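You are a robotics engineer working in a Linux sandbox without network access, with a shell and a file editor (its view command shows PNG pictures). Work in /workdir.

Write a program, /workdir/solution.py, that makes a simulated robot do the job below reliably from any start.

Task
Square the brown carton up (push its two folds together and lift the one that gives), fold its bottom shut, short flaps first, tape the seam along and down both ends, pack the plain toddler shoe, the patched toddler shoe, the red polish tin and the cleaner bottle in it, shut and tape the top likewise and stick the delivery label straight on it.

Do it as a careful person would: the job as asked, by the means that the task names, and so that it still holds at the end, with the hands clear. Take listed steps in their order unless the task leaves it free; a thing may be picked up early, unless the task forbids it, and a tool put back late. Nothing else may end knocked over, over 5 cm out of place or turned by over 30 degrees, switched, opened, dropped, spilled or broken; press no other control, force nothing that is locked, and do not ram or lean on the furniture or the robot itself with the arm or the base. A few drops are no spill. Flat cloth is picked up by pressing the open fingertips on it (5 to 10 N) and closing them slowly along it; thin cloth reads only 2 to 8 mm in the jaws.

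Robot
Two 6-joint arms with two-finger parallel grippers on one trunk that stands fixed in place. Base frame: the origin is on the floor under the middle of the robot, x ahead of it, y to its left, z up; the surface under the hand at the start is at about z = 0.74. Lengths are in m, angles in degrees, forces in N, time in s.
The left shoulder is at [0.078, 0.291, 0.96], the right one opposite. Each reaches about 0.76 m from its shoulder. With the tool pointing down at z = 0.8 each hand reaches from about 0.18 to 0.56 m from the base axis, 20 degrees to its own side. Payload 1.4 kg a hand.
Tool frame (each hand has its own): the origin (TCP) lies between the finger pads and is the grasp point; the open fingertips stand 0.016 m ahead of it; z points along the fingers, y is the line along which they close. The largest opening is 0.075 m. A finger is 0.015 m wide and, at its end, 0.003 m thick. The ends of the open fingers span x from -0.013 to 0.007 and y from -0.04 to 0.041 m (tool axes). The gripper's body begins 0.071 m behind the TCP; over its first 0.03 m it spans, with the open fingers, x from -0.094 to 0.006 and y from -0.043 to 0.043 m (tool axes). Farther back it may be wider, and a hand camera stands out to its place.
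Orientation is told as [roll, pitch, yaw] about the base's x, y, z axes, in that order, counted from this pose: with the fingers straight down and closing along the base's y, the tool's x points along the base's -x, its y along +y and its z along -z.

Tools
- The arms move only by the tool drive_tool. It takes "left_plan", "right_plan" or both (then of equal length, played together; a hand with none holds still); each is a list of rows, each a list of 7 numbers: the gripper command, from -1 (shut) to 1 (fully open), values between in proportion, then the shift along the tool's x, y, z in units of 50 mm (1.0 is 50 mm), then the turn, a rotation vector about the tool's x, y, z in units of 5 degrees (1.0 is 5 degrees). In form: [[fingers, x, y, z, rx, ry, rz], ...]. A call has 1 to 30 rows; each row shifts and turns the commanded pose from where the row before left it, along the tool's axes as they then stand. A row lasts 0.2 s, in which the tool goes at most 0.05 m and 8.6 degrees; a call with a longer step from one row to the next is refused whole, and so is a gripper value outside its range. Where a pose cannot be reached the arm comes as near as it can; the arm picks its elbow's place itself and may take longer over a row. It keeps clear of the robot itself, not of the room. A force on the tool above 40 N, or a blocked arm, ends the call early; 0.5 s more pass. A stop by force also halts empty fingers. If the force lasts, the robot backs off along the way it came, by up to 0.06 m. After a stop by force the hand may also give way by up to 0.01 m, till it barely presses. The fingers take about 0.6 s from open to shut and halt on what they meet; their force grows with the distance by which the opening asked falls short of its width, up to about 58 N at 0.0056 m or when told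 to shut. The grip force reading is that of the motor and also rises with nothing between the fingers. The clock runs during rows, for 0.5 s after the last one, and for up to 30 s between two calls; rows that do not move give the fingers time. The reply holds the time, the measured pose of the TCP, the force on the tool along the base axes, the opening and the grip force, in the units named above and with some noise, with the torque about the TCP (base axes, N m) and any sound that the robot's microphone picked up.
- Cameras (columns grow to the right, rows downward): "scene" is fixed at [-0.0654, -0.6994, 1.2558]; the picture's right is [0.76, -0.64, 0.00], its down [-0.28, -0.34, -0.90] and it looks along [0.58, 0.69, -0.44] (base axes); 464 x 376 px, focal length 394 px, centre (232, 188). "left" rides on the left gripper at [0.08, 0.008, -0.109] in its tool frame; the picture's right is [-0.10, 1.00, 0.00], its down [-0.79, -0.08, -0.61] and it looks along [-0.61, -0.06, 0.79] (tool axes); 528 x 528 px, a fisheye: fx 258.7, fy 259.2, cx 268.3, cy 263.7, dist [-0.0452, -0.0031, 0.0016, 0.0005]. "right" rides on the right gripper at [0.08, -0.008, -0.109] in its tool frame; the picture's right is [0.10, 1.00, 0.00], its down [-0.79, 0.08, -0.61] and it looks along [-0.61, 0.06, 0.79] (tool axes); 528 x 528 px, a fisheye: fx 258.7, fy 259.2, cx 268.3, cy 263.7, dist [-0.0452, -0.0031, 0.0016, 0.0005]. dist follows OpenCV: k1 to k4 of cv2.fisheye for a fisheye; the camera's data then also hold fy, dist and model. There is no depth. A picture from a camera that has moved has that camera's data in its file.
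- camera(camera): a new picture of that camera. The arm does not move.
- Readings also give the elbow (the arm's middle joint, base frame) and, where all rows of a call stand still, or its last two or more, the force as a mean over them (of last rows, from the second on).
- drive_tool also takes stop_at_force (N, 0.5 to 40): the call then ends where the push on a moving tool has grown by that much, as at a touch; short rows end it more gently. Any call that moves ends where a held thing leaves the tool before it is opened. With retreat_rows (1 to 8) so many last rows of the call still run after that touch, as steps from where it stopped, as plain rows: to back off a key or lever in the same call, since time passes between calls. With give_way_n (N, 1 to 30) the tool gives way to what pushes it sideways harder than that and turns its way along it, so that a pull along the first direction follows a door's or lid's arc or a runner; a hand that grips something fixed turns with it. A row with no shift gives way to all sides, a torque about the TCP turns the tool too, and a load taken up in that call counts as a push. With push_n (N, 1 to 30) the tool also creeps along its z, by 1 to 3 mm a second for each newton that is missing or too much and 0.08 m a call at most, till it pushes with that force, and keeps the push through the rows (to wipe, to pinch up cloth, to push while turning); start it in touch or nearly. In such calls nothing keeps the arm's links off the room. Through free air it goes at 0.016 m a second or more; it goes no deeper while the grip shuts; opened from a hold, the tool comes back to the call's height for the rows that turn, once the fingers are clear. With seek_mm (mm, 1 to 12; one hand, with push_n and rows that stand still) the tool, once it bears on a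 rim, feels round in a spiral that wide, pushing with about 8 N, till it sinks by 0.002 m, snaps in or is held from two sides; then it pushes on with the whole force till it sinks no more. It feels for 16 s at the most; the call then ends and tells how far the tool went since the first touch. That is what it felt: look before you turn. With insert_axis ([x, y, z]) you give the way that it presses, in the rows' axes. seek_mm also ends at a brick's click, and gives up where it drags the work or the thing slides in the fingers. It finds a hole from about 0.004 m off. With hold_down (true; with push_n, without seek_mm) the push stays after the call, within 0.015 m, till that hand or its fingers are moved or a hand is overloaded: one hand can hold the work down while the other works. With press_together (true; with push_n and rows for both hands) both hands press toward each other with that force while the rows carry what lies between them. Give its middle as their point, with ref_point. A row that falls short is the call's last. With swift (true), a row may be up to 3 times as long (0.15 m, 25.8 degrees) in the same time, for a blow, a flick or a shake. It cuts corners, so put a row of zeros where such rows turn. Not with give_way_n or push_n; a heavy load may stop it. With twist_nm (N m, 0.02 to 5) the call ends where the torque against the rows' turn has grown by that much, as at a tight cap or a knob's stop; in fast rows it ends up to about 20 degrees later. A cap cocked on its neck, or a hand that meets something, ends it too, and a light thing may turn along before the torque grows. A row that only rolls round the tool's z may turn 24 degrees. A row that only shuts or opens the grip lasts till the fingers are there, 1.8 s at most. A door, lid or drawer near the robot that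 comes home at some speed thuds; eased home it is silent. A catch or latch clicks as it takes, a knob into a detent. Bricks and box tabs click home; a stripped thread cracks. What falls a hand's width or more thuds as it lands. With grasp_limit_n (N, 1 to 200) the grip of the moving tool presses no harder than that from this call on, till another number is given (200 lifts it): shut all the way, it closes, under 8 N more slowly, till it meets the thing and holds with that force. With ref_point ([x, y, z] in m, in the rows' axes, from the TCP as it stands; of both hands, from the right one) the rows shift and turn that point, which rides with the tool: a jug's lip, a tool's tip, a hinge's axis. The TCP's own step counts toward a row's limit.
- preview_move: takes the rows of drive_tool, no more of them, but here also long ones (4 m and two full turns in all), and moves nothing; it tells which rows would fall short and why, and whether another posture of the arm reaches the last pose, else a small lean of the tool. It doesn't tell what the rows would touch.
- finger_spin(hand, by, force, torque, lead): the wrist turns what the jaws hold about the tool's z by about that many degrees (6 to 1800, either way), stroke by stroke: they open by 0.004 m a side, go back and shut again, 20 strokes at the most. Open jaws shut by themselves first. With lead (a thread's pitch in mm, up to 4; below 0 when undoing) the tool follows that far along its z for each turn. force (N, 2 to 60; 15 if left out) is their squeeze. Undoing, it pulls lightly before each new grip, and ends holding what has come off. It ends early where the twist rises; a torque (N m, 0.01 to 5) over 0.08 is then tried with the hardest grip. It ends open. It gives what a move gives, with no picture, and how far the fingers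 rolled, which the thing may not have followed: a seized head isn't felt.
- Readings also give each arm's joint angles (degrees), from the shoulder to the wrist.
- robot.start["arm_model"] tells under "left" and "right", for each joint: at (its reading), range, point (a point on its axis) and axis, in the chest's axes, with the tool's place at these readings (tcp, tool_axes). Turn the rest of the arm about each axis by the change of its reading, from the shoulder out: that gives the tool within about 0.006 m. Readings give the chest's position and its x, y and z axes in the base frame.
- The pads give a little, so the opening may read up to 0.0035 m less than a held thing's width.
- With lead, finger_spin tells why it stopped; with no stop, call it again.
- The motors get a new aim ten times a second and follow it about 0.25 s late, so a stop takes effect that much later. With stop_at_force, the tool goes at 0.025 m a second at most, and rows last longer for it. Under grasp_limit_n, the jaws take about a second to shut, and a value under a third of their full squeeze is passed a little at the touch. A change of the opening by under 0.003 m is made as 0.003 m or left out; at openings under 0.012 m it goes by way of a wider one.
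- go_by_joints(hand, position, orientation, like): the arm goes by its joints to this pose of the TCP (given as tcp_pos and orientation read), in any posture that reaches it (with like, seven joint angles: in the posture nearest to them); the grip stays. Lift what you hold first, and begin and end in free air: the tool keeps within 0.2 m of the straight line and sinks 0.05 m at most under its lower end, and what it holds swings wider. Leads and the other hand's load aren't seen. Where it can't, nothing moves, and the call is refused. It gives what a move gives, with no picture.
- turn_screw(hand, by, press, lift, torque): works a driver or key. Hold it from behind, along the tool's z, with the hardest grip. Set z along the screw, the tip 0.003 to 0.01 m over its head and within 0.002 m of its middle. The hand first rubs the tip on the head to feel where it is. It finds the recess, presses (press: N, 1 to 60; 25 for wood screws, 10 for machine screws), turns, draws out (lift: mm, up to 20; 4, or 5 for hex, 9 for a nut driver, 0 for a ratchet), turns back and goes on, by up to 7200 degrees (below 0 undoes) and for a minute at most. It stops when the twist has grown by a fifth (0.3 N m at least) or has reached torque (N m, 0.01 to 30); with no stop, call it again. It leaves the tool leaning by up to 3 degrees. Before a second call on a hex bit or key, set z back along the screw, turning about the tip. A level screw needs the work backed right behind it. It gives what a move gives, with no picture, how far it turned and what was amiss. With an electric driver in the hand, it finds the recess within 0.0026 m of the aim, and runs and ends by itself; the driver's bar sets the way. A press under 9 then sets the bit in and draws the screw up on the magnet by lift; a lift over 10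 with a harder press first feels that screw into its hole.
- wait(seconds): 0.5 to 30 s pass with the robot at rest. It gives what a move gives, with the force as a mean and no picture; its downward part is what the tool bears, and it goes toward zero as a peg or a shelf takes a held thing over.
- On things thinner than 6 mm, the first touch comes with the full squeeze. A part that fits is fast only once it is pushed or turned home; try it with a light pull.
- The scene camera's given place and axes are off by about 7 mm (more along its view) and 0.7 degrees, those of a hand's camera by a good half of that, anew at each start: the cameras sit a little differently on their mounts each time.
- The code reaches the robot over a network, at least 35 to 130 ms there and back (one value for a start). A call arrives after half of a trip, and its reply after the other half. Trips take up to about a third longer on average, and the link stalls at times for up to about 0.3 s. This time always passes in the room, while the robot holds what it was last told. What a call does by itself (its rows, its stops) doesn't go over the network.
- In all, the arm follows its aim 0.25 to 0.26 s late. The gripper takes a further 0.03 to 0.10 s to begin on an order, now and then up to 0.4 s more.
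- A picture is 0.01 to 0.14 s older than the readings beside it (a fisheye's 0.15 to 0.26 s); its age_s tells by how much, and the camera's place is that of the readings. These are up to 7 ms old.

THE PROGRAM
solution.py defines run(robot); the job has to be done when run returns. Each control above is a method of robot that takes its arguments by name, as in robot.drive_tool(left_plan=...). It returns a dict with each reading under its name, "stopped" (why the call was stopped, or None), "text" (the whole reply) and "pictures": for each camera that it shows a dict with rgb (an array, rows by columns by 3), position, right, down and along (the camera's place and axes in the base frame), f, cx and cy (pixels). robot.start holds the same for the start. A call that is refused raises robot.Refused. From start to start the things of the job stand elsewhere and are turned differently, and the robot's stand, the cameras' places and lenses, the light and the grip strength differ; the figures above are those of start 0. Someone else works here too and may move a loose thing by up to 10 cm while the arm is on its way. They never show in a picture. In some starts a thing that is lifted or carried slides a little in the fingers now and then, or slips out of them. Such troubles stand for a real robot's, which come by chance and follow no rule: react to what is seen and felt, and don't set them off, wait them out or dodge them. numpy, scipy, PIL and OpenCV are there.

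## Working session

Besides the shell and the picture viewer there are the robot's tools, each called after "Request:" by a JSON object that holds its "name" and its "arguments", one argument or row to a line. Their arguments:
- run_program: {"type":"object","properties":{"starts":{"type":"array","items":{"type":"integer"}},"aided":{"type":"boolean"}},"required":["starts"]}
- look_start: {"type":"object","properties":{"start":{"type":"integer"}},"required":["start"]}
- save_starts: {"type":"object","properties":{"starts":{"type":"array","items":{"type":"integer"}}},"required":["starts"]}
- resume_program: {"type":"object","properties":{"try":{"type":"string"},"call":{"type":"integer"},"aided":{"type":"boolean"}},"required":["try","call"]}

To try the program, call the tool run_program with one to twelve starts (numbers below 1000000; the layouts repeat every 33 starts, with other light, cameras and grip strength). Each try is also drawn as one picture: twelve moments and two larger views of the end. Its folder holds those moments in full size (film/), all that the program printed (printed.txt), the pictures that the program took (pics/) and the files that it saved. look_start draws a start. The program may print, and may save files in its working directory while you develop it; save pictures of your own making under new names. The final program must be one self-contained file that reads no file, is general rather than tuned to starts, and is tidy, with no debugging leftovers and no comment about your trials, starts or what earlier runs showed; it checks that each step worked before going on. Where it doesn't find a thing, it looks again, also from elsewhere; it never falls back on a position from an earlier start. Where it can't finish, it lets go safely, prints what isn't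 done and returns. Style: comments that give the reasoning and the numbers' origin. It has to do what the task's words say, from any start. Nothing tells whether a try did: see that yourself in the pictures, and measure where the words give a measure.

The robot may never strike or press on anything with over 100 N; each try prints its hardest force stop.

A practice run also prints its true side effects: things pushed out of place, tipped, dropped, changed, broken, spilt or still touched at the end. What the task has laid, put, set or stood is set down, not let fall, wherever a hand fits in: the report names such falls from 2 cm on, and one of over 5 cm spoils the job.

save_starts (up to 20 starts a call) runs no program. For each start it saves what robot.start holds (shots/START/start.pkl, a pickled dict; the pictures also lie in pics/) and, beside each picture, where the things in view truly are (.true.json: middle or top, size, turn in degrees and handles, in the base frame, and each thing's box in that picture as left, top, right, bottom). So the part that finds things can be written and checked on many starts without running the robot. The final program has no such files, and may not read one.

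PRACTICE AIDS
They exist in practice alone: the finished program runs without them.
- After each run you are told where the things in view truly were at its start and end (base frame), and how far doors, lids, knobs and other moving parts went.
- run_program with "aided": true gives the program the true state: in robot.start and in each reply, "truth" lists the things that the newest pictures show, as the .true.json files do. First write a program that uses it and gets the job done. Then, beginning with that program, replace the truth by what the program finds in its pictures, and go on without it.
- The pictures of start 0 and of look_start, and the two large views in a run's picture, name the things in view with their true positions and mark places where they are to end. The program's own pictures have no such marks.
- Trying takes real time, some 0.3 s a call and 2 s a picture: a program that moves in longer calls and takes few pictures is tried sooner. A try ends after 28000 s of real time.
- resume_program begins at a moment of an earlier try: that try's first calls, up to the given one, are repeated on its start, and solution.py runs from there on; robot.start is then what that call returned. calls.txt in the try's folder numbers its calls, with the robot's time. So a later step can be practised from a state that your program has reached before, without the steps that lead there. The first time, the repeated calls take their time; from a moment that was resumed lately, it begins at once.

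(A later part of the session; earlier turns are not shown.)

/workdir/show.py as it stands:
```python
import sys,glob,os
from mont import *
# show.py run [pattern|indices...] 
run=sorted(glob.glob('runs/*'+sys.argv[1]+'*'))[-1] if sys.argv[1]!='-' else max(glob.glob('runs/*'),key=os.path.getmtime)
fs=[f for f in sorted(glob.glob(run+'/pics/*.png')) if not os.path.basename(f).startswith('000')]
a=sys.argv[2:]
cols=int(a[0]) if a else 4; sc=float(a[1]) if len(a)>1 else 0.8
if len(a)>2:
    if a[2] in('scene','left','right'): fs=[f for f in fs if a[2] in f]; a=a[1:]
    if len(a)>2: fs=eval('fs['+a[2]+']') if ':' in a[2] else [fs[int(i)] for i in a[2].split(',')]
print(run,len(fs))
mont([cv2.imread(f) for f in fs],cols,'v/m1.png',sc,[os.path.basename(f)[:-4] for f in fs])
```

```bash
cd /workdir && ls && cat src/kin.py src/rig.py
```

```text
__pycache__
ba0.py
ba1.py
ba2.py
build.sh
dry.py
dumptrue.py
fitk.py
go.py
last.sh
mont.py
pics
reach.py
runs
shape.py
shots
show.py
solution.py
src
start0
v
vlib.py
import math
import numpy as np
import cv2
from scipy import ndimage, optimize
from scipy.spatial.transform import Rotation

UP = np.array([0.0, 0.0, 1.0])
TABLE_Z = 0.74
HANDS = ("left", "right")
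SIDE = {"left": 1.0, "right": -1.0}
FINGERS_DOWN = np.diag([-1.0, 1.0, -1.0])  # the tool's axes at orientation [0, 0, 0]


def vec(*a):
    return np.array(a, float)


def unit(v):
    return np.asarray(v, float) / np.linalg.norm(v)


def rot(axis, deg):
    return Rotation.from_rotvec(unit(axis) * math.radians(deg)).as_matrix()


def rot_z(deg):
    return rot(UP, deg)


def wrap(deg):
    return (deg + 180.0) % 360.0 - 180.0


def heading(v):
    return math.degrees(math.atan2(v[1], v[0]))


def turn_between(r0, r1):
    """Rotation vector in degrees, in r0's axes, that takes r0 to r1."""
    return np.degrees(Rotation.from_matrix(r0.T @ r1).as_rotvec())


def from_rpy(rpy):
    return Rotation.from_euler("xyz", rpy, degrees=True).as_matrix() @ FINGERS_DOWN


def to_rpy(r):
    return Rotation.from_matrix(r @ FINGERS_DOWN).as_euler("xyz", degrees=True)


def tool_axes(z, x):
    """Tool axes with the fingers along z and the camera's side (tool x) as near to x as may be."""
    z = unit(z)
    x = unit(np.asarray(x, float) - np.dot(x, z) * z)
    return np.column_stack([x, np.cross(z, x), z])


# Link lengths and joint ranges, read off robot.start["arm_model"].
SHOULDER_Z, SHOULDER_R, UPPER_ARM = 0.96, 0.02, 0.264
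FOREARM = (0.245, 0.06)
WRIST_LINK, HAND_LENGTH, TCP_OFFSET = 0.074, 0.1663, 0.044
JOINT_LO = vec(-148, -88, 2, -88, 2, -118)
JOINT_HI = vec(173, 118, 175, 88, 178, 118)


def arm_base(hand):
    return vec(0.06, 0.3 * SIDE[hand], SHOULDER_Z)


def arm_frames(hand, q):
    """Points along the arm (shoulder, elbow, wrist pitch, wrist, TCP) and the tool's axes."""
    s, y = SIDE[hand], vec(0, 1, 0)
    r = rot_z(-s * q[0])
    shoulder = arm_base(hand) + r @ vec(SHOULDER_R, 0, 0)
    r = r @ rot(y, q[1])
    elbow = shoulder + r @ vec(0, 0, UPPER_ARM)
    r = r @ rot(y, q[2] - 90)
    pitch = elbow + r @ vec(FOREARM[0], 0, FOREARM[1])
    r = r @ rot(y, q[3])
    wrist = pitch + r @ vec(WRIST_LINK, 0, 0)
    r = r @ rot_z(s * (q[4] - 90)) @ rot(vec(1, 0, 0), -s * q[5])
    tcp = wrist + r @ vec(HAND_LENGTH, 0, -TCP_OFFSET)
    return [shoulder, elbow, pitch, wrist, tcp], r @ np.array([[0, 0, 1.0], [0, 1, 0], [-1, 0, 0]])


def joints_for(hand, p, r):
    """Joint angles for a tool pose (elbow up, reaching forward), or None beyond the arm's length."""
    s = SIDE[hand]
    w = p - HAND_LENGTH * r[:, 2] - TCP_OFFSET * r[:, 0] - arm_base(hand)
    yaw = math.atan2(w[1], w[0])
    c, n = math.cos(yaw), math.sin(yaw)
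    local = np.array([[c, n, 0], [-n, c, 0], [0, 0, 1.0]]) @ r
    z = local[:, 2]
    pitch = math.atan2(-z[2], z[0])
    if pitch < -math.pi / 2:
        pitch += 2 * math.pi
    swing = math.asin(max(-1.0, min(1.0, z[1])))
    out = math.hypot(w[0], w[1]) - SHOULDER_R - WRIST_LINK * math.cos(pitch)
    high = w[2] + WRIST_LINK * math.sin(pitch)
    span, fore = math.hypot(out, high), math.hypot(*FOREARM)
    bend = (span ** 2 - UPPER_ARM ** 2 - fore ** 2) / (2 * UPPER_ARM * fore)
    if abs(bend) >= 1:
        return None
    bend = math.acos(bend)
    q2 = math.atan2(out, high) - math.atan2(fore * math.sin(bend), UPPER_ARM + fore * math.cos(bend))
    q3 = bend + math.atan2(FOREARM[1], FOREARM[0])
    q4 = (pitch - q2 - q3 + 1.5 * math.pi) % (2 * math.pi) - math.pi
    below = vec(-math.sin(pitch), 0, -math.cos(pitch))
    roll = math.atan2(np.dot(np.cross(below, local[:, 0]), z), np.dot(below, local[:, 0]))
    return np.degrees([-s * yaw, q2, q3, q4, math.pi / 2 + s * swing, -s * roll])


def joint_margin(hand, p, r):
    """Degrees left to the nearest joint stop at a tool pose; below 0 where it is out of reach."""
    q = joints_for(hand, p, r)
    if q is None:
        return -90.0
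    # The elbow is straight at 14 degrees, which is a stop of its own.
    return float(min(np.min(q - JOINT_LO), np.min(JOINT_HI - q), (q[2] - 20) / 2))


class Trouble(Exception):
    """A step did not work out."""


class Pose:
    """A place and axes in the base frame; for a hand also the force that it is to press with there."""

    def __init__(self, p, r=np.eye(3), push=(0, 0, 0)):
        self.p, self.r, self.push = np.array(p, float), np.array(r, float), np.array(push, float)

    def __matmul__(self, other):
        return Pose(self.at(other.p), self.r @ other.r, self.push)

    def at(self, local):
        return np.asarray(local, float) @ self.r.T + self.p

    def local(self, points):
        return (np.asarray(points, float) - self.p) @ self.r

    def inverse(self):
        return Pose(-self.r.T @ self.p, self.r.T)

    def shifted(self, by):
        return Pose(self.p + by, self.r, self.push)

    def pressing(self, push):
        return Pose(self.p, self.r, push)

    def toward(self, other, share):
        turn = Rotation.from_rotvec(np.radians(turn_between(self.r, other.r)) * share).as_matrix()
        return Pose(self.p + (other.p - self.p) * share, self.r @ turn, self.push + (other.push - self.push) * share)


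def tool_pose(hand, q):
    points, r = arm_frames(hand, q)
    return Pose(points[-1], r)


def give_under(hand, q, point, force):
    """Degrees by which each joint yields to a force on a point (tool frame) of the hand."""
    here = tool_pose(hand, q).at(point)
    levers = [(tool_pose(hand, q + 0.01 * step).at(point) - here) / math.radians(0.01) for step in np.eye(6)]
    return np.degrees(np.array(levers) @ force / JOINT_STIFFNESS)


JOINT_STIFFNESS = vec(80, 80, 80, 10, 10, 10)  # N m / rad: torque readings over the joints' lag
FINGERTIP = vec(-0.004, 0, 0.016)


class Rig:
    """Moves the hands through true poses: the joints' offsets and their give are taken out on the way."""

    def __init__(self, robot):
        self.robot = robot
        self.reply = robot.start
        self.offset = {h: np.zeros(6) for h in HANDS}
        self.trim = {h: np.zeros(6) for h in HANDS}
        self.aim = {h: self.read_pose(h) for h in HANDS}
        self.goal = dict(self.aim)
        self.grip = {h: 1.0 for h in HANDS}
        self.load = {h: (0.0, FINGERTIP) for h in HANDS}  # the weight in the hand, and its middle
        self.point = {h: FINGERTIP for h in HANDS}  # where a push is applied

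    def read_pose(self, hand):
        return Pose(self.reply[hand + "_tcp_pos"], from_rpy(self.reply[hand + "_orientation"]))

    def joints(self, hand):
        """The joint readings; the pose reading has more digits, so it is used where it can be."""
        read = self.read_pose(hand)
        q = joints_for(hand, read.p, read.r)
        return np.delete(self.reply[hand + "_joint angles"], 2) if q is None else q

    def pose(self, hand):
        """Where the hand truly is."""
        return tool_pose(hand, self.joints(hand) + self.offset[hand])

    def force(self, hand):
        return np.array(self.reply.get(hand + "_mean force", self.reply[hand + "_ft_force"]), float)

    def opening(self, hand):
        return self.reply[hand + "_opening"]

    def _command(self, hand, goal):
        q = joints_for(hand, goal.p, goal.r)
        if q is not None:
            weight, middle = self.load[hand]
            lead = self.trim[hand] - self.offset[hand]
            if weight:
                lead = lead + give_under(hand, q, middle, weight * UP)
            if goal.push.any():
                lead = lead + give_under(hand, q, self.point[hand], goal.push)
            q = q + lead
        if q is None or np.any(q < JOINT_LO + 0.3) or np.any(q > JOINT_HI - 0.3):
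            raise Trouble(f"the {hand} hand cannot reach {np.round(goal.p, 3)} {q}")
        return tool_pose(hand, q)

    def move(self, speed=0.15, spin=35.0, rest=0, **named):
        """Drive one hand or both through lists of poses, in step; other names go to drive_tool.

        Returns why the move was stopped, or None.
        """
        paths = {h: named.pop(h) for h in HANDS if h in named}
        paths = {h: [self.goal[h]] + ([p] if isinstance(p, Pose) else list(p)) for h, p in paths.items()}
        legs = max(len(p) for p in paths.values()) - 1
        for path in paths.values():
            path += [path[-1]] * (legs + 1 - len(path))
        seconds = [max(max(np.linalg.norm(p[i + 1].p - p[i].p) / speed,
                           np.linalg.norm(turn_between(p[i].r, p[i + 1].r)) / spin,
                           np.linalg.norm(p[i + 1].push - p[i].push) / 10.0) for p in paths.values()) + 1e-6
                   for i in range(legs)]
        clock = np.concatenate([[0], np.cumsum(seconds)])
        places = np.interp(np.linspace(0, clock[-1], int(clock[-1] / 0.2) + 2)[1:], clock, np.arange(legs + 1))
        legs_at = np.minimum(places.astype(int), legs - 1)
        aims = {h: [self._command(h, path[i].toward(path[i + 1], s - i)) for i, s in zip(legs_at, places)]
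                for h, path in paths.items()}
        for h, path in paths.items():
            aims[h] += [aims[h][-1]] * rest
            self.goal[h] = path[-1]
        return self._play(aims, named)

    def _play(self, aims, options):
        # A row may go 50 mm and 8.6 degrees; longer ones are split, for both hands alike.
        rows = {h: [] for h in aims}
        for i in range(len(next(iter(aims.values())))):
            pairs = {h: (steps[i - 1] if i else self.aim[h], steps[i]) for h, steps in aims.items()}
            parts = 1 + int(max(max(np.linalg.norm(b.p - a.p) / 0.049, np.linalg.norm(turn_between(a.r, b.r)) / 8.4)
                                for a, b in pairs.values()))
            for h, (a, b) in pairs.items():
                rows[h] += [a.toward(b, (k + 1) / parts) for k in range(parts)]
        for first in range(0, len(next(iter(rows.values()))), 30):
            plans = {}
            for h, steps in rows.items():
                plans[h + "_plan"] = []
                for step in steps[first:first + 30]:
                    was = self.aim[h]
                    plans[h + "_plan"].append([self.grip[h], *(was.local(step.p) / 0.05).tolist(),
                                               *(turn_between(was.r, step.r) / 5).tolist()])
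                    self.aim[h] = step
            self.reply = self.robot.drive_tool(**plans, **options)
            why = self.reply["stopped"] or ("fell short" if "short" in self.reply["text"] else None)
            if why:
                # The controller has taken the place that it got to as its new aim.
                for h in aims:
                    self.aim[h], self.goal[h] = self.read_pose(h), self.pose(h)
                return why
        return None

    def swing(self, **goals):
        """Free travel, straight in joint space, so that no joint passes its stop on the way."""
        paths = {}
        for h, goal in goals.items():
            self.trim[h] = np.zeros(6)
            now = self.goal[h]
            q0, q1 = joints_for(h, now.p, now.r), joints_for(h, goal.p, goal.r)
            if q1 is None:
                raise Trouble(f"the {h} hand cannot reach {np.round(goal.p, 3)}")
            paths[h] = [tool_pose(h, q0 + (q1 - q0) * s) for s in np.linspace(0, 1, 13)[1:]]
        return self.move(speed=0.21, spin=38.0, **paths)

    def settle(self, *hands, times=2):
        """In free air: lead the joints by what friction and sag have left them short of the goal."""
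        for _ in range(times):
            for h in hands:
                miss = joints_for(h, self.goal[h].p, self.goal[h].r) - self.joints(h) - self.offset[h]
                self.trim[h] = np.clip(self.trim[h] + 0.8 * miss, -4, 4)
            self.move(**{h: self.goal[h] for h in hands})

    def fingers(self, rows=3, **named):
        """Set the openings (in m; 0 shuts) of one hand or both."""
        aims = {}
        for h in HANDS:
            if h in named:
                self.grip[h] = float(np.clip(named.pop(h) / 0.0375 - 1, -1, 1))
                aims[h] = [self.aim[h]] * rows
        return self._play(aims, named)
```

```bash
cd /workdir && cat src/dev.py src/expbase.py src/exp.py src/resume.py go.py last.sh dry.py build.sh src/cam.py
```

```text
# ---- development only ----
import pickle
np.set_printoptions(precision=4, suppress=True, linewidth=200)
LOG = open("log.txt", "w")
def log(*a):
    print(*a, file=LOG, flush=True)
JLOG = []; STATES = {}
def flat(x):
    if isinstance(x, Pose): return ("__pose", x.p, x.r, x.push)
    if isinstance(x, dict): return {k: flat(v) for k, v in x.items()}
    if isinstance(x, list): return [flat(v) for v in x]
    return x
def unflat(x):
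    if isinstance(x, tuple) and len(x) == 4 and isinstance(x[0], str) and x[0] == "__pose": return Pose(*x[1:])
    if isinstance(x, dict): return {k: unflat(v) for k, v in x.items()}
    if isinstance(x, list): return [unflat(v) for v in x]
    return x
class Spy:
    verbose = True
    def __init__(s, robot):
        s.robot, s.start, s.Refused, s.n, s.truth, s.rig = robot, robot.start, robot.Refused, 0, {}, None
        s.note(robot.start)
    def note(s, r):
        s.now = {t["name"].replace("brown carton ", ""): t for t in r.get("truth") or []}
        s.truth.update(s.now)
    def angles(s):
        out = ""
        for n, t in sorted(s.now.items()):
            if "now" in t and (abs(t["now"]) > 1 and n != "back wall"): out += " %s=%g" % ("".join(w[:2] if i == 0 else w[0] for i, w in enumerate(n.split())), t["now"])
        c = s.now.get("brown carton")
        if c: out += " C%s y%.0f t%.0f" % (c["centre"], c["yaw"], c["tilt"])
        return out
    def __getattr__(s, name):
        def call(**k):
            r = getattr(s.robot, name)(**k); s.n += 1; s.note(r)
            if name == "camera":
                log("#%d cam %s" % (s.n, k["camera"]), s.angles())
            else:
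                if name == "wait": k = {"left_plan": 1, "right_plan": 1}
                t = "#%d t%.0f" % (s.n, r["clock"])
                for h in HANDS:
                    if h + "_plan" in k:
                        t += " %s%s F%s o%.0f" % (h[0].upper(), np.round(r[h + "_tcp_pos"], 3).tolist(), np.round(r[h + "_ft_force"]).astype(int).tolist(), r[h + "_opening"] * 1000)
                        if s.rig: t += " e%s" % np.round((r[h + "_tcp_pos"] - s.rig.aim[h].p) * 1000).astype(int).tolist()
                if s.rig:
                    for h in HANDS:
                        a = s.rig.aim[h]
                        JLOG.append((s.n, h, joints_for(h, a.p, a.r), np.delete(r[h + "_joint angles"], 2), r.get(h + "_mean force", r[h + "_ft_force"]), r[h + "_ft_torque"]))
                    pickle.dump(JLOG, open("jlog.pkl", "wb"))
                    STATES[s.n] = pickle.dumps(flat({k: v for k, v in s.rig.__dict__.items() if k not in ("robot", "reply")}))
                    pickle.dump(STATES, open("states.pkl", "wb"))
                extra = [l for l in r["text"].split("\n") if not l.startswith(("clock", "left_", "right_", "chest", "left joints", "right joints", "truth"))]
                log(t, *[e[:110] for e in extra], s.angles() if s.verbose else "")
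            return r
        return call
def save_state(name, **k):
    pickle.dump(k, open(name + ".pkl", "wb"))
def pointing(hand_yaw, lean_dir, lean, ahead=0):
    """fingers down at yaw, then the hand's body leans toward lean_dir by lean degrees"""
    return rot(np.cross(UP, lean_dir), lean) @ rot_z(hand_yaw) @ rot([0, 1, 0], -ahead) @ FINGERS_DOWN
def tip(p, R): return Pose(np.array(p) - 0.016 * R[:, 2] + 0.004 * R[:, 0], R)
def start0(robot):
    spy = Spy(robot); rig = Rig(spy); spy.rig = rig
    rig.offset = {"left": vec(0.2, 0.2, 0.2, 1.0, -0.33, -0.35), "right": vec(0.07, 0.1, 0.3, 1.9, 1.38, -1.2)}
    rig.goal = {h: rig.pose(h) for h in HANDS}
    if RESUME:
        spy.n = RESUME[0]; rig.__dict__.update(unflat(pickle.loads(RESUME[1])))
    return spy, rig
def run(robot):
    try: exp(*start0(robot))
    except Trouble as t: log("TROUBLE", t)
def cs(a): return math.cos(math.radians(a)), math.sin(math.radians(a))
def carton_frame(spy):
    c = spy.truth["brown carton"]; e = vec(*cs(c["yaw"]), 0); f = np.cross(UP, e)
    mid = vec(c["centre"][0], c["centre"][1], 0.74)
    return mid, e, f
ROLLER = vec(0.227, -0.036, 0)
def gun_pose(c, s, along, z, beta):
    u = -(s * cs(beta)[0] + UP * cs(beta)[1]); v = -(s * cs(beta)[1] - UP * cs(beta)[0])
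    R = np.column_stack([u, v, np.cross(u, v)])
    return Pose(vec(c[0], c[1], 0) + s * along + UP * z - R @ ROLLER, R)
def gun_grip(flip, u0, gamma=0, w=0.0):
    z = vec(cs(gamma)[1], 0, -cs(gamma)[0]); x = vec(cs(gamma)[0], 0, cs(gamma)[1]) * (1 if flip else -1)
    return Pose((u0, 0, w), tool_axes(z, x))
def exp(spy, rig):
    G = Pose((0.38, -0.574, 0.769), rot_z(10)); g = gun_grip(0, 0.0, w=0.002)
    rig.fingers(right=0.06, left=0)
    rig.swing(right=(G @ g).shifted(0.08 * UP)); rig.move(speed=0.08, right=G @ g); rig.fingers(right=0)
    G2 = Pose((0.385, -0.61, 0.769), rot_z(35))
    rig.move(speed=0.08, right=[(G @ g).shifted(0.025 * UP), (G2 @ g).shifted(0.025 * UP), (G2 @ g).shifted(0.001 * UP)])
    rig.fingers(right=0.06); rig.move(right=(G2 @ g).shifted(0.1 * UP))
    G2 = Pose((0.389, -0.611, 0.769), rot_z(35)); g = gun_grip(1, 0.035, w=0.0)
    rig.swing(right=(G2 @ g).shifted(0.1 * UP)); rig.move(speed=0.08, right=G2 @ g); rig.fingers(right=0)
    rig.load["right"] = (4.5, g.local([0.11, 0.015, 0])); rig.point["right"] = g.local(ROLLER)
    rig.move(speed=0.1, right=(G2 @ g).shifted(0.13 * UP))
    c = vec(0.52, -0.25, 0); s = vec(*cs(105), 0)
    rig.swing(right=gun_pose(c, s, -0.1, 0.86, 80) @ g)
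    R = pointing(-40, s, 0, 25)
    rig.swing(left=tip((0.45, -0.035, 0.82), R)); rig.move(speed=0.05, left=[tip((0.45, -0.035, 0.752), R), tip((0.45, -0.035, 0.752), R).pressing(-15 * UP)])
    for beta, N in ((80, 18), (100, 12)):
        rig.move(right=gun_pose(c, s, -0.1, 0.79, beta) @ g, rest=2)
        spy.camera(camera="scene"); log(spy.now.get("red tape gun"), (rig.pose("right") @ g.inverse()).at([0.0935, 0.017, 0]))
        T = lambda al, N: (gun_pose(c, s, al, 0.7565, beta) @ g).pressing(-N * UP)
        for n in (0, N / 3, N * 2 / 3, N):
            rig.move(speed=0.03, right=T(-0.1, n), rest=2)
        spy.wait(seconds=2)
        spy.camera(camera="scene"); log(spy.now.get("red tape gun"))
        for al in (-0.08, -0.05, -0.02):
            rig.move(speed=0.03, right=T(al, N), rest=2)
        spy.camera(camera="scene")
        rig.move(speed=0.05, right=[T(-0.02, 0), T(-0.02, 0).shifted(0.04 * UP)], rest=2)
        spy.camera(camera="scene")
RESUME = None
# go.py [run call]: build the experiment (optionally resuming) and dry-run it
import sys,glob,pickle,subprocess
R=None
if len(sys.argv)>1:
    run=glob.glob('runs/'+sys.argv[1]+'*')[0]; n=int(sys.argv[2]); S=pickle.load(open(run+'/states.pkl','rb'))
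    R=(n,S[max(k for k in S if k<=n)])
open('src/resume.py','w').write('RESUME = %r\n'%(R,))
subprocess.run('./build.sh src/resume.py src/expbase.py src/exp.py; python3 dry.py; grep TROUBLE /tmp/dry/log.txt',shell=True)
#!/bin/bash
cd /workdir; d=$(ls -td runs/* | head -1); echo $d; cut -c1-${W:-200} $d/log.txt | ${F:-cat}; [ -n "$1" ] && python3 show.py - "$@"
# dry-run against an ideal kinematic robot (checks reach and row limits only)
import pickle,sys,os,numpy as np,copy
src=open('/workdir/solution.py').read()
start=pickle.load(open('/workdir/shots/0/start.pkl','rb'))
if len(sys.argv)>1: start.update(pickle.load(open(sys.argv[1],'rb'))['reply'])
os.makedirs('/tmp/dry',exist_ok=True); os.chdir('/tmp/dry')
ns={}; exec(compile(src,'/workdir/solution.py','exec'),ns); K=type('K',(),{k:staticmethod(v) if callable(v) and not isinstance(v,type) else v for k,v in ns.items() if not k.startswith('__')})
class Fake:
    class Refused(Exception): pass
    def __init__(s): s.start=start; s.r=dict(start); s.r['text']=''; s.P={h:K.Pose(start[h+'_tcp_pos'],K.from_rpy(start[h+'_orientation'])) for h in K.HANDS}; s.n=0
    def camera(s,**k): return s.r
    def wait(s,**k): return s.r
    def drive_tool(s,**k):
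        s.r=dict(s.r); s.n+=1
        for h in K.HANDS:
            for row in k.get(h+'_plan',[]):
                row=np.array(row); assert np.linalg.norm(row[1:4])<=1 and np.linalg.norm(row[4:])<=8.6/5,row
                s.P[h]=s.P[h]@K.Pose(row[1:4]*0.05,K.Rotation.from_rotvec(np.radians(row[4:]*5)).as_matrix()); s.r[h+'_opening']=(row[0]+1)*0.0375
            s.r[h+'_tcp_pos']=s.P[h].p; s.r[h+'_orientation']=K.to_rpy(s.P[h].r); s.r[h+'_joint angles']=np.insert(K.joints_for(h,s.P[h].p,s.P[h].r),2,0)
        return s.r
if ns.get('RESUME'):
    st=ns['unflat'](pickle.loads(ns['RESUME'][1]))
    for h in K.HANDS: start[h+'_tcp_pos']=st['aim'][h].p; start[h+'_orientation']=K.to_rpy(st['aim'][h].r)
f=Fake(); ns['run'](f); print('dry ok',f.n)
#!/bin/bash
cd /workdir; cat src/kin.py src/cam.py src/rig.py src/dev.py "$@" > solution.py; python3 -m py_compile solution.py


class Picture:
    """A picture with its camera's lens and pose: maps between pixels and places."""

    def __init__(self, data):
        self.rgb = np.asarray(data["rgb"])
        self.p = np.array(data["position"], float)
        u, _, vt = np.linalg.svd(np.column_stack([data["right"], data["down"], data["along"]]))
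        self.r = u @ vt
        self.f = vec(data["f"], data.get("fy", data["f"]))
        self.c = vec(data["cx"], data["cy"]) - 0.5
        self.k = np.array(data["dist"], float) if data.get("model") == "fisheye" else None

    def _bend(self, t):
        return t * (1 + sum(k * t ** (2 * i + 2) for i, k in enumerate(self.k)))

    def pixels(self, points):
        q = (np.asarray(points, float) - self.p) @ self.r
        if self.k is None:
            return q[..., :2] / np.maximum(q[..., 2:], 1e-6) * self.f + self.c
        out = np.maximum(np.linalg.norm(q[..., :2], axis=-1, keepdims=True), 1e-12)
        return q[..., :2] / out * self._bend(np.minimum(np.arctan2(out, q[..., 2:]), 1.6)) * self.f + self.c

    def rays(self, pixels):
        q = (np.asarray(pixels, float) - self.c) / self.f
        if self.k is None:
            d = np.concatenate([q, np.ones_like(q[..., :1])], axis=-1)
            return d / np.linalg.norm(d, axis=-1, keepdims=True) @ self.r.T
        out = np.maximum(np.linalg.norm(q, axis=-1, keepdims=True), 1e-12)
        grid = np.linspace(0, 1.6, 400)
        t = np.interp(out, self._bend(grid), grid)
        return np.concatenate([q / out * np.sin(t), np.cos(t)], axis=-1) @ self.r.T

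    def on_level(self, pixels, z):
        d = self.rays(pixels)
        return self.p + d * (z - self.p[2]) / np.minimum(d[..., 2:], -1e-3)
```

Request:
{"name": "run_program", "arguments": {
  "starts": [0],
  "aided": true
}}

```text
start 0: the program ran to its end; ended at 78 s after 42 calls; force stops 1, the hardest at 51 N; side effects: parcel gun is still touched; picture: runs/020_start0/film.png
truly, at the start (base frame, m): plain toddler shoe middle [0.385, 0.166, 0.761], turned -88.0 degrees; brown carton inside top [0.426, -0.129, 0.828], turned -95.0 degrees; patched toddler shoe middle [0.385, 0.074, 0.761], turned -91.0 degrees; red polish tin middle [0.431, 0.267, 0.752], turned 167.0 degrees; cleaner bottle middle [0.687, 0.007, 0.784], turned 69.0 degrees; delivery label middle [0.565, 0.185, 0.815], turned -90.0 degrees; brown carton left bottom flap middle [0.384, -0.089, 0.749], turned to 0.0 degrees (shut 90.0, open 0.0); brown carton front bottom flap middle [0.377, -0.124, 0.742], turned to 0.0 degrees (shut 90.0, open 0.0); brown carton left wall middle [0.479, -0.098, 0.749], turned to 2.0 degrees (shut 90.0, open 0.0); brown carton back bottom flap middle [0.361, -0.293, 0.752], turned to 0.0 degrees (shut 90.0, open 0.0); brown carton right bottom flap middle [0.362, -0.328, 0.745], turned to -0.0 degrees (shut 90.0, open 0.0); label feeder middle [0.591, 0.185, 0.777], turned -90.0 degrees; brown carton back wall middle [0.459, -0.302, 0.752], turned to 178.0 degrees (shut 90.0, open 0.0); brown carton left top flap middle [0.573, -0.107, 0.749], turned to 0.0 degrees (shut 90.0, open 0.0); brown carton right wall middle [0.456, -0.337, 0.745], turned to 2.0 degrees (shut 90.0, open 0.0); brown carton front top flap middle [0.574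, -0.142, 0.742], turned to 0.0 degrees (shut 90.0, open 0.0)
truly, at the end (base frame, m): plain toddler shoe middle [0.385, 0.166, 0.761], turned -88.0 degrees; brown carton inside top [0.427, -0.128, 0.829], turned -96.0 degrees; patched toddler shoe middle [0.385, 0.074, 0.761], turned -91.0 degrees; red polish tin middle [0.431, 0.267, 0.752], turned 167.0 degrees; cleaner bottle middle [0.687, 0.007, 0.784], turned 69.0 degrees; delivery label middle [0.565, 0.185, 0.815], turned -90.0 degrees; red tape gun middle [0.558, -0.339, 0.935], turned 119.0 degrees; brown carton left wall middle [0.48, -0.098, 0.749], turned to 2.0 degrees (shut 90.0, open 0.0); brown carton left bottom flap middle [0.386, -0.089, 0.749], turned to 0.1 degrees (shut 90.0, open 0.0); brown carton front bottom flap middle [0.378, -0.123, 0.742], turned to -0.0 degrees (shut 90.0, open 0.0); brown carton left top flap middle [0.575, -0.108, 0.749], turned to 0.1 degrees (shut 90.0, open 0.0); brown carton back top flap middle [0.558, -0.312, 0.751], turned to 0.4 degrees (shut 90.0, open 0.0); brown carton right top flap middle [0.551, -0.347, 0.745], turned to -0.1 degrees (shut 90.0, open 0.0); brown carton back wall middle [0.46, -0.302, 0.752], turned to 178.0 degrees (shut 90.0, open 0.0); brown carton right wall middle [0.456, -0.337, 0.745], turned to 2.0 degrees (shut 90.0, open 0.0); label feeder middle [0.591, 0.185, 0.777], turned -90.0 degrees
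truly, parts that move: brown carton left bottom flap turns from 90 (shut) to 0 (open) degrees: 0 at the start, 0 to 0.1 on the way, 0.1 at the end; brown carton front bottom flap turns from 90 (shut) to 0 (open) degrees: 0 at the start, 0 to 0 on the way, -0 at the end; brown carton left wall turns from 90 (shut) to 0 (open) degrees: 2 at the start, 2 to 2 on the way, 2 at the end; brown carton back bottom flap turns from 90 (shut) to 0 (open) degrees: 0 at the start, 0 to 0 on the way, 0 at the end; brown carton right bottom flap turns from 90 (shut) to 0 (open) degrees: -0 at the start, -0 to -0 on the way, -0 at the end; brown carton back wall turns from 90 (shut) to 0 (open) degrees: 178 at the start, 178 to 178 on the way, 178 at the end; brown carton left top flap turns from 90 (shut) to 0 (open) degrees: 0 at the start, 0 to 0.1 on the way, 0.1 at the end; brown carton right wall turns from 90 (shut) to 0 (open) degrees: 2 at the start, 2 to 2 on the way, 2 at the end
```

```bash
cd /workdir && ./last.sh 4 1.0 scene; ls runs/020_start0 runs/020_start0/pics | head -40
```

```text
runs/020_start0
#1 t2 L[0.295, 0.16, 1.003] F[-1, 0, 0] o0 e[0, 0, 0] R[0.26, -0.085, 1.004] F[-1, 0, -1] o60 e[0, 0, 0]  lew=2 riw=2
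#2 t5 R[0.388, -0.573, 0.851] F[4, -4, 0] o60 e[-2, 3, 0]  riw=2
#3 t7 R[0.391, -0.575, 0.774] F[0, 0, 2] o60 e[1, 1, 3]  riw=2
#4 t8 R[0.391, -0.576, 0.772] F[-2, 1, 0] o22 e[1, 1, 1]  riw=2
#5 t10 R[0.394, -0.613, 0.774] F[2, 0, 0] o22 e[0, 0, 2]  riw=2
#6 t12 R[0.394, -0.612, 0.774] F[-2, 4, 1] o60 e[0, 0, 2]  riw=2
#7 t13 R[0.393, -0.612, 0.871] F[1, 0, -2] o60 e[-1, 1, -1]  riw=2
#8 t18 R[0.426, -0.595, 0.871] F[5, -4, -1] o60 e[-2, 1, -2]  riw=2
#9 t20 R[0.427, -0.595, 0.775] F[1, 1, 2] o60 e[-1, 1, 2]  riw=2
#10 t22 R[0.427, -0.596, 0.775] F[0, 1, 2] o22 e[-1, 1, 2]  riw=2
#11 t24 R[0.432, -0.596, 0.913] F[0, 0, -6] o22 e[-5, -3, -7]  riw=2
#12 t29 R[0.548, -0.345, 1.088] F[2, 0, -3] o22 e[-1, 1, -25]  riw=2
#13 t31 L[0.444, -0.027, 0.839] F[-5, 4, 0] o0 e[-4, 3, 2]  lew=2
#14 t35 L[0.446, -0.032, 0.766] F[-3, 2, 14] o1 e[49, -46, 57] stops so far: 1, the hardest at 51 N stopped in row 15 (left hand): the force on the tool passed its limit at 51 N (the readings are from
#15 t36 R[0.538, -0.34, 0.996] F[-1, 0, -2] o22 e[-14, 7, -45] stops so far: 1, the hardest at 51 N  lew=2 riw=2
#16 cam scene  lew=2 riw=2
{'name': 'red tape gun', 'centre': [0.551, -0.362, 0.944], 'size': [0.307, 0.125, 0.058], 'yaw': -84.0, 'tilt': 89, 'foot_top_z': [0.783, 1.105], 'handles': [[0.545, -0.332, 1.034]]} [ 0.5421 -0.3686 
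#17 t38 R[0.538, -0.34, 0.964] F[0, 0, -1] o22 e[-15, 8, -42] stops so far: 1, the hardest at 51 N  lew=2 riw=2
#18 t40 R[0.535, -0.338, 0.96] F[0, -2, 9] o22 e[-11, 7, 10] stops so far: 1, the hardest at 51 N  lew=2 riw=2
#19 t42 R[0.531, -0.337, 0.948] F[0, -1, 20] o22 e[2, 4, 51] stops so far: 1, the hardest at 51 N  lew=2 riw=2
#20 t44 R[0.528, -0.336, 0.961] F[-2, 1, 6] o22 e[25, -2, 115] stops so far: 2, the hardest at 51 N stopped in row 6 (right hand): the arm was blocked; the commanded pose is now the measured one  lew=
#21 t46 L[0.447, -0.034, 0.769] F[-1, 2, 3] o0 e[2, -2, 3] R[0.529, -0.336, 0.961] F[-2, 1, 4] o22 e[0, 0, 0] stops so far: 2, the hardest at 51 N  lew=2 riw=2
#22 cam scene  lew=2 riw=2
{'name': 'red tape gun', 'centre': [0.547, -0.358, 0.914], 'size': [0.307, 0.125, 0.058], 'yaw': -58.0, 'tilt': 93, 'foot_top_z': [0.75, 1.078], 'handles': [[0.533, -0.326, 1.003]]}
#23 t49 R[0.537, -0.328, 0.96] F[-2, 0, 5] o22 e[40, -11, 115] stops so far: 3, the hardest at 51 N stopped in row 12 (right hand): the arm was blocked; the commanded pose is now the measured one  lew
#24 t52 R[0.529, -0.304, 0.959] F[-2, 0, 4] o22 e[43, -13, 116] stops so far: 4, the hardest at 51 N stopped in row 12 (right hand): the arm was blocked; the commanded pose is now the measured one  le
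#25 t55 R[0.524, -0.278, 0.959] F[-3, 0, 4] o22 e[47, -11, 118] stops so far: 5, the hardest at 51 N stopped in row 12 (right hand): the arm was blocked; the commanded pose is now the measured one  le
#26 cam scene  lew=2 riw=2
#27 t58 R[0.533, -0.268, 1.01] F[0, 0, -7] o22 e[1, 0, -39] stops so far: 5, the hardest at 51 N  lew=2
#28 cam scene  lew=2
#29 t60 R[0.569, -0.41, 0.986] F[-4, 2, -3] o22 e[0, 2, -35] stops so far: 5, the hardest at 51 N  lew=2 riw=2
#30 cam scene  lew=2 riw=2
{'name': 'red tape gun', 'centre': [0.58, -0.418, 0.929], 'size': [0.307, 0.125, 0.058], 'yaw': 121.0, 'tilt': 88, 'foot_top_z': [0.767, 1.092], 'handles': [[0.583, -0.414, 1.024]]} [ 0.5699 -0.4204  
#31 t62 R[0.568, -0.41, 0.952] F[-1, 0, -1] o22 e[-1, 3, -35] stops so far: 5, the hardest at 51 N  lew=2 riw=2
#32 t63 R[0.567, -0.41, 0.948] F[2, -1, 4] o22 e[1, 2, -10] stops so far: 5, the hardest at 51 N  lew=2 riw=2
#33 t65 R[0.565, -0.41, 0.944] F[0, 0, 13] o22 e[4, 0, 14] stops so far: 5, the hardest at 51 N  lew=2 riw=2
#34 t66 R[0.562, -0.411, 0.938] F[-2, -1, 19] o22 e[8, -3, 35] stops so far: 5, the hardest at 51 N  lew=2 riw=2
#35 t69 L[0.448, -0.035, 0.775] F[-2, 1, 5] o0 e[2, -2, 9] R[0.562, -0.412, 0.937] F[-2, -1, 18] o22 e[8, -3, 34] stops so far: 5, the hardest at 51 N  lew=2 riw=2
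#36 cam scene  lew=2 riw=2
{'name': 'red tape gun', 'centre': [0.577, -0.42, 0.893], 'size': [0.307, 0.125, 0.058], 'yaw': 106.0, 'tilt': 90, 'foot_top_z': [0.73, 1.055], 'handles': [[0.577, -0.42, 0.988]]}
#37 t71 R[0.56, -0.398, 0.939] F[1, -1, 16] o22 e[11, -8, 37] stops so far: 5, the hardest at 51 N  lew=2 riw=2
#38 t73 R[0.551, -0.37, 0.94] F[2, -4, 15] o22 e[12, -9, 40] stops so far: 5, the hardest at 51 N  lew=2 riw=2
#39 t75 R[0.543, -0.339, 0.942] F[1, -3, 15] o22 e[13, -7, 44] stops so far: 5, the hardest at 51 N  lew=2 riw=2
#40 cam scene  lew=2 riw=2
#41 t78 R[0.549, -0.332, 0.993] F[2, -1, -8] o22 e[1, 2, -37] stops so far: 5, the hardest at 51 N  lew=2 riw=2
#42 cam scene  lew=2 riw=2
runs/020_start0 8
runs/020_start0:
calls.txt
film
film.png
jlog.pkl
log.txt
pics
printed.txt
solution.py
states.pkl

runs/020_start0/pics:
000_left.json
000_left.png
000_right.json
000_right.png
000_scene.json
000_scene.png
022_scene.json
022_scene.png
029_scene.json
029_scene.png
034_scene.json
034_scene.png
036_scene.json
036_scene.png
038_scene.json
038_scene.png
045_scene.json
045_scene.png
050_scene.json
050_scene.png
052_scene.json
052_scene.png
```

View /workdir/v/m1.png

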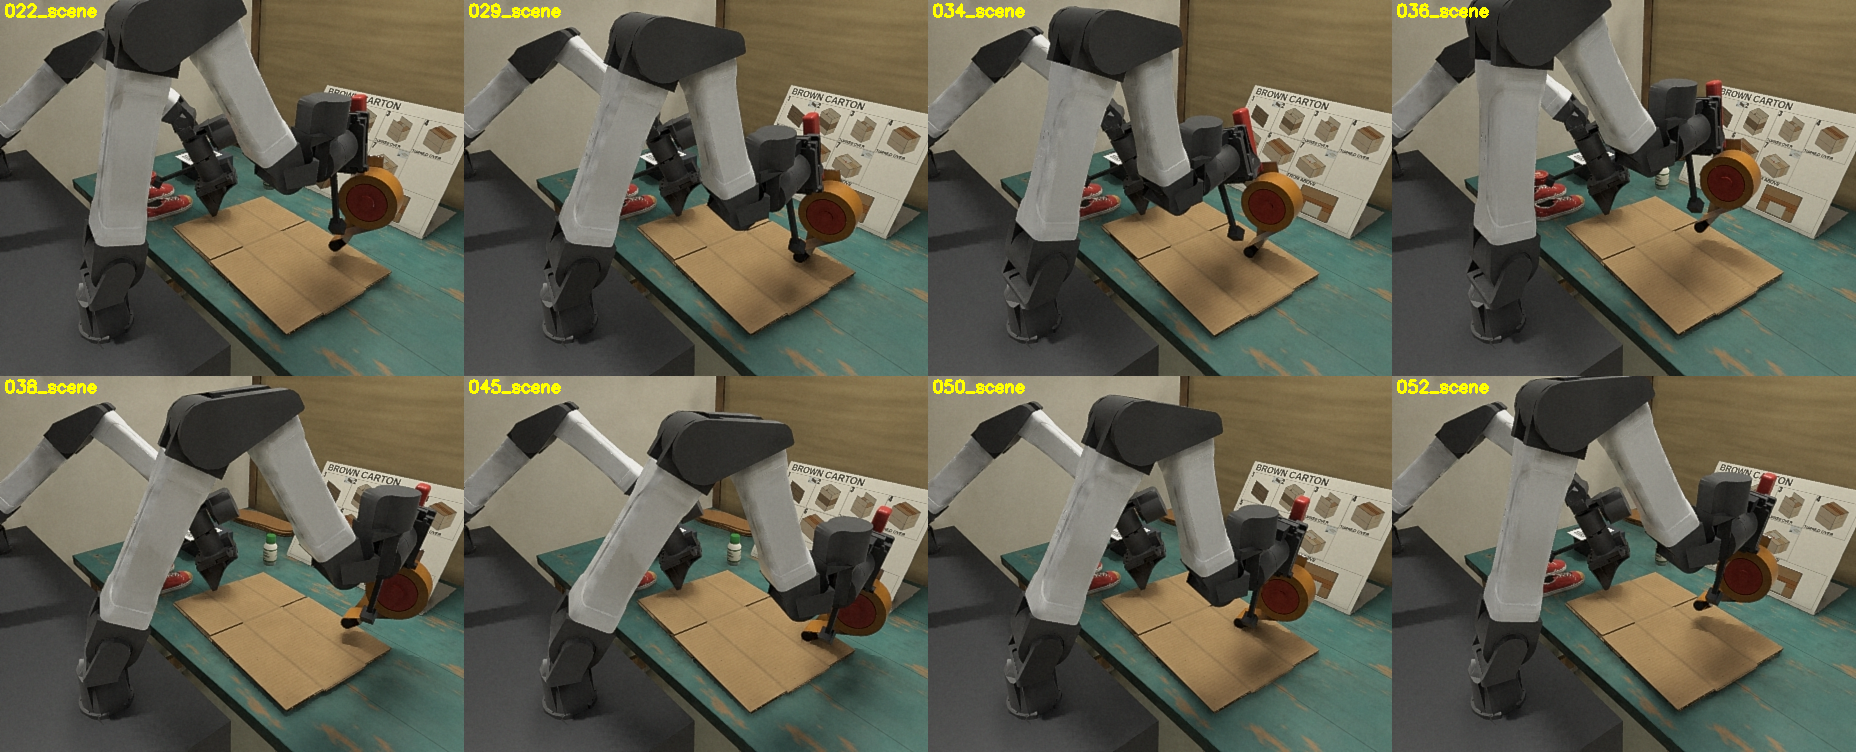

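```bash
cd /workdir && python3 -c "
import cv2,numpy as np
ims=[]
for n,(x,y) in (('022',(350,225)),('029',(345,235)),('038',(370,230)),('045',(370,240)),('050',(330,230)),('052',(330,210))):
    im=cv2.imread(f'runs/020_start0/pics/{n}_scene.png')
    c=im[y-60:y+50,x-60:x+60]
    ims.append(cv2.resize(c,None,fx=4.5,fy=4.5,interpolation=cv2.INTER_CUBIC))
cv2.imwrite('v/m1.png',np.vstack([np.hstack(ims[:3]),np.hstack(ims[3:])]))
"
```

```text
(no output)
```

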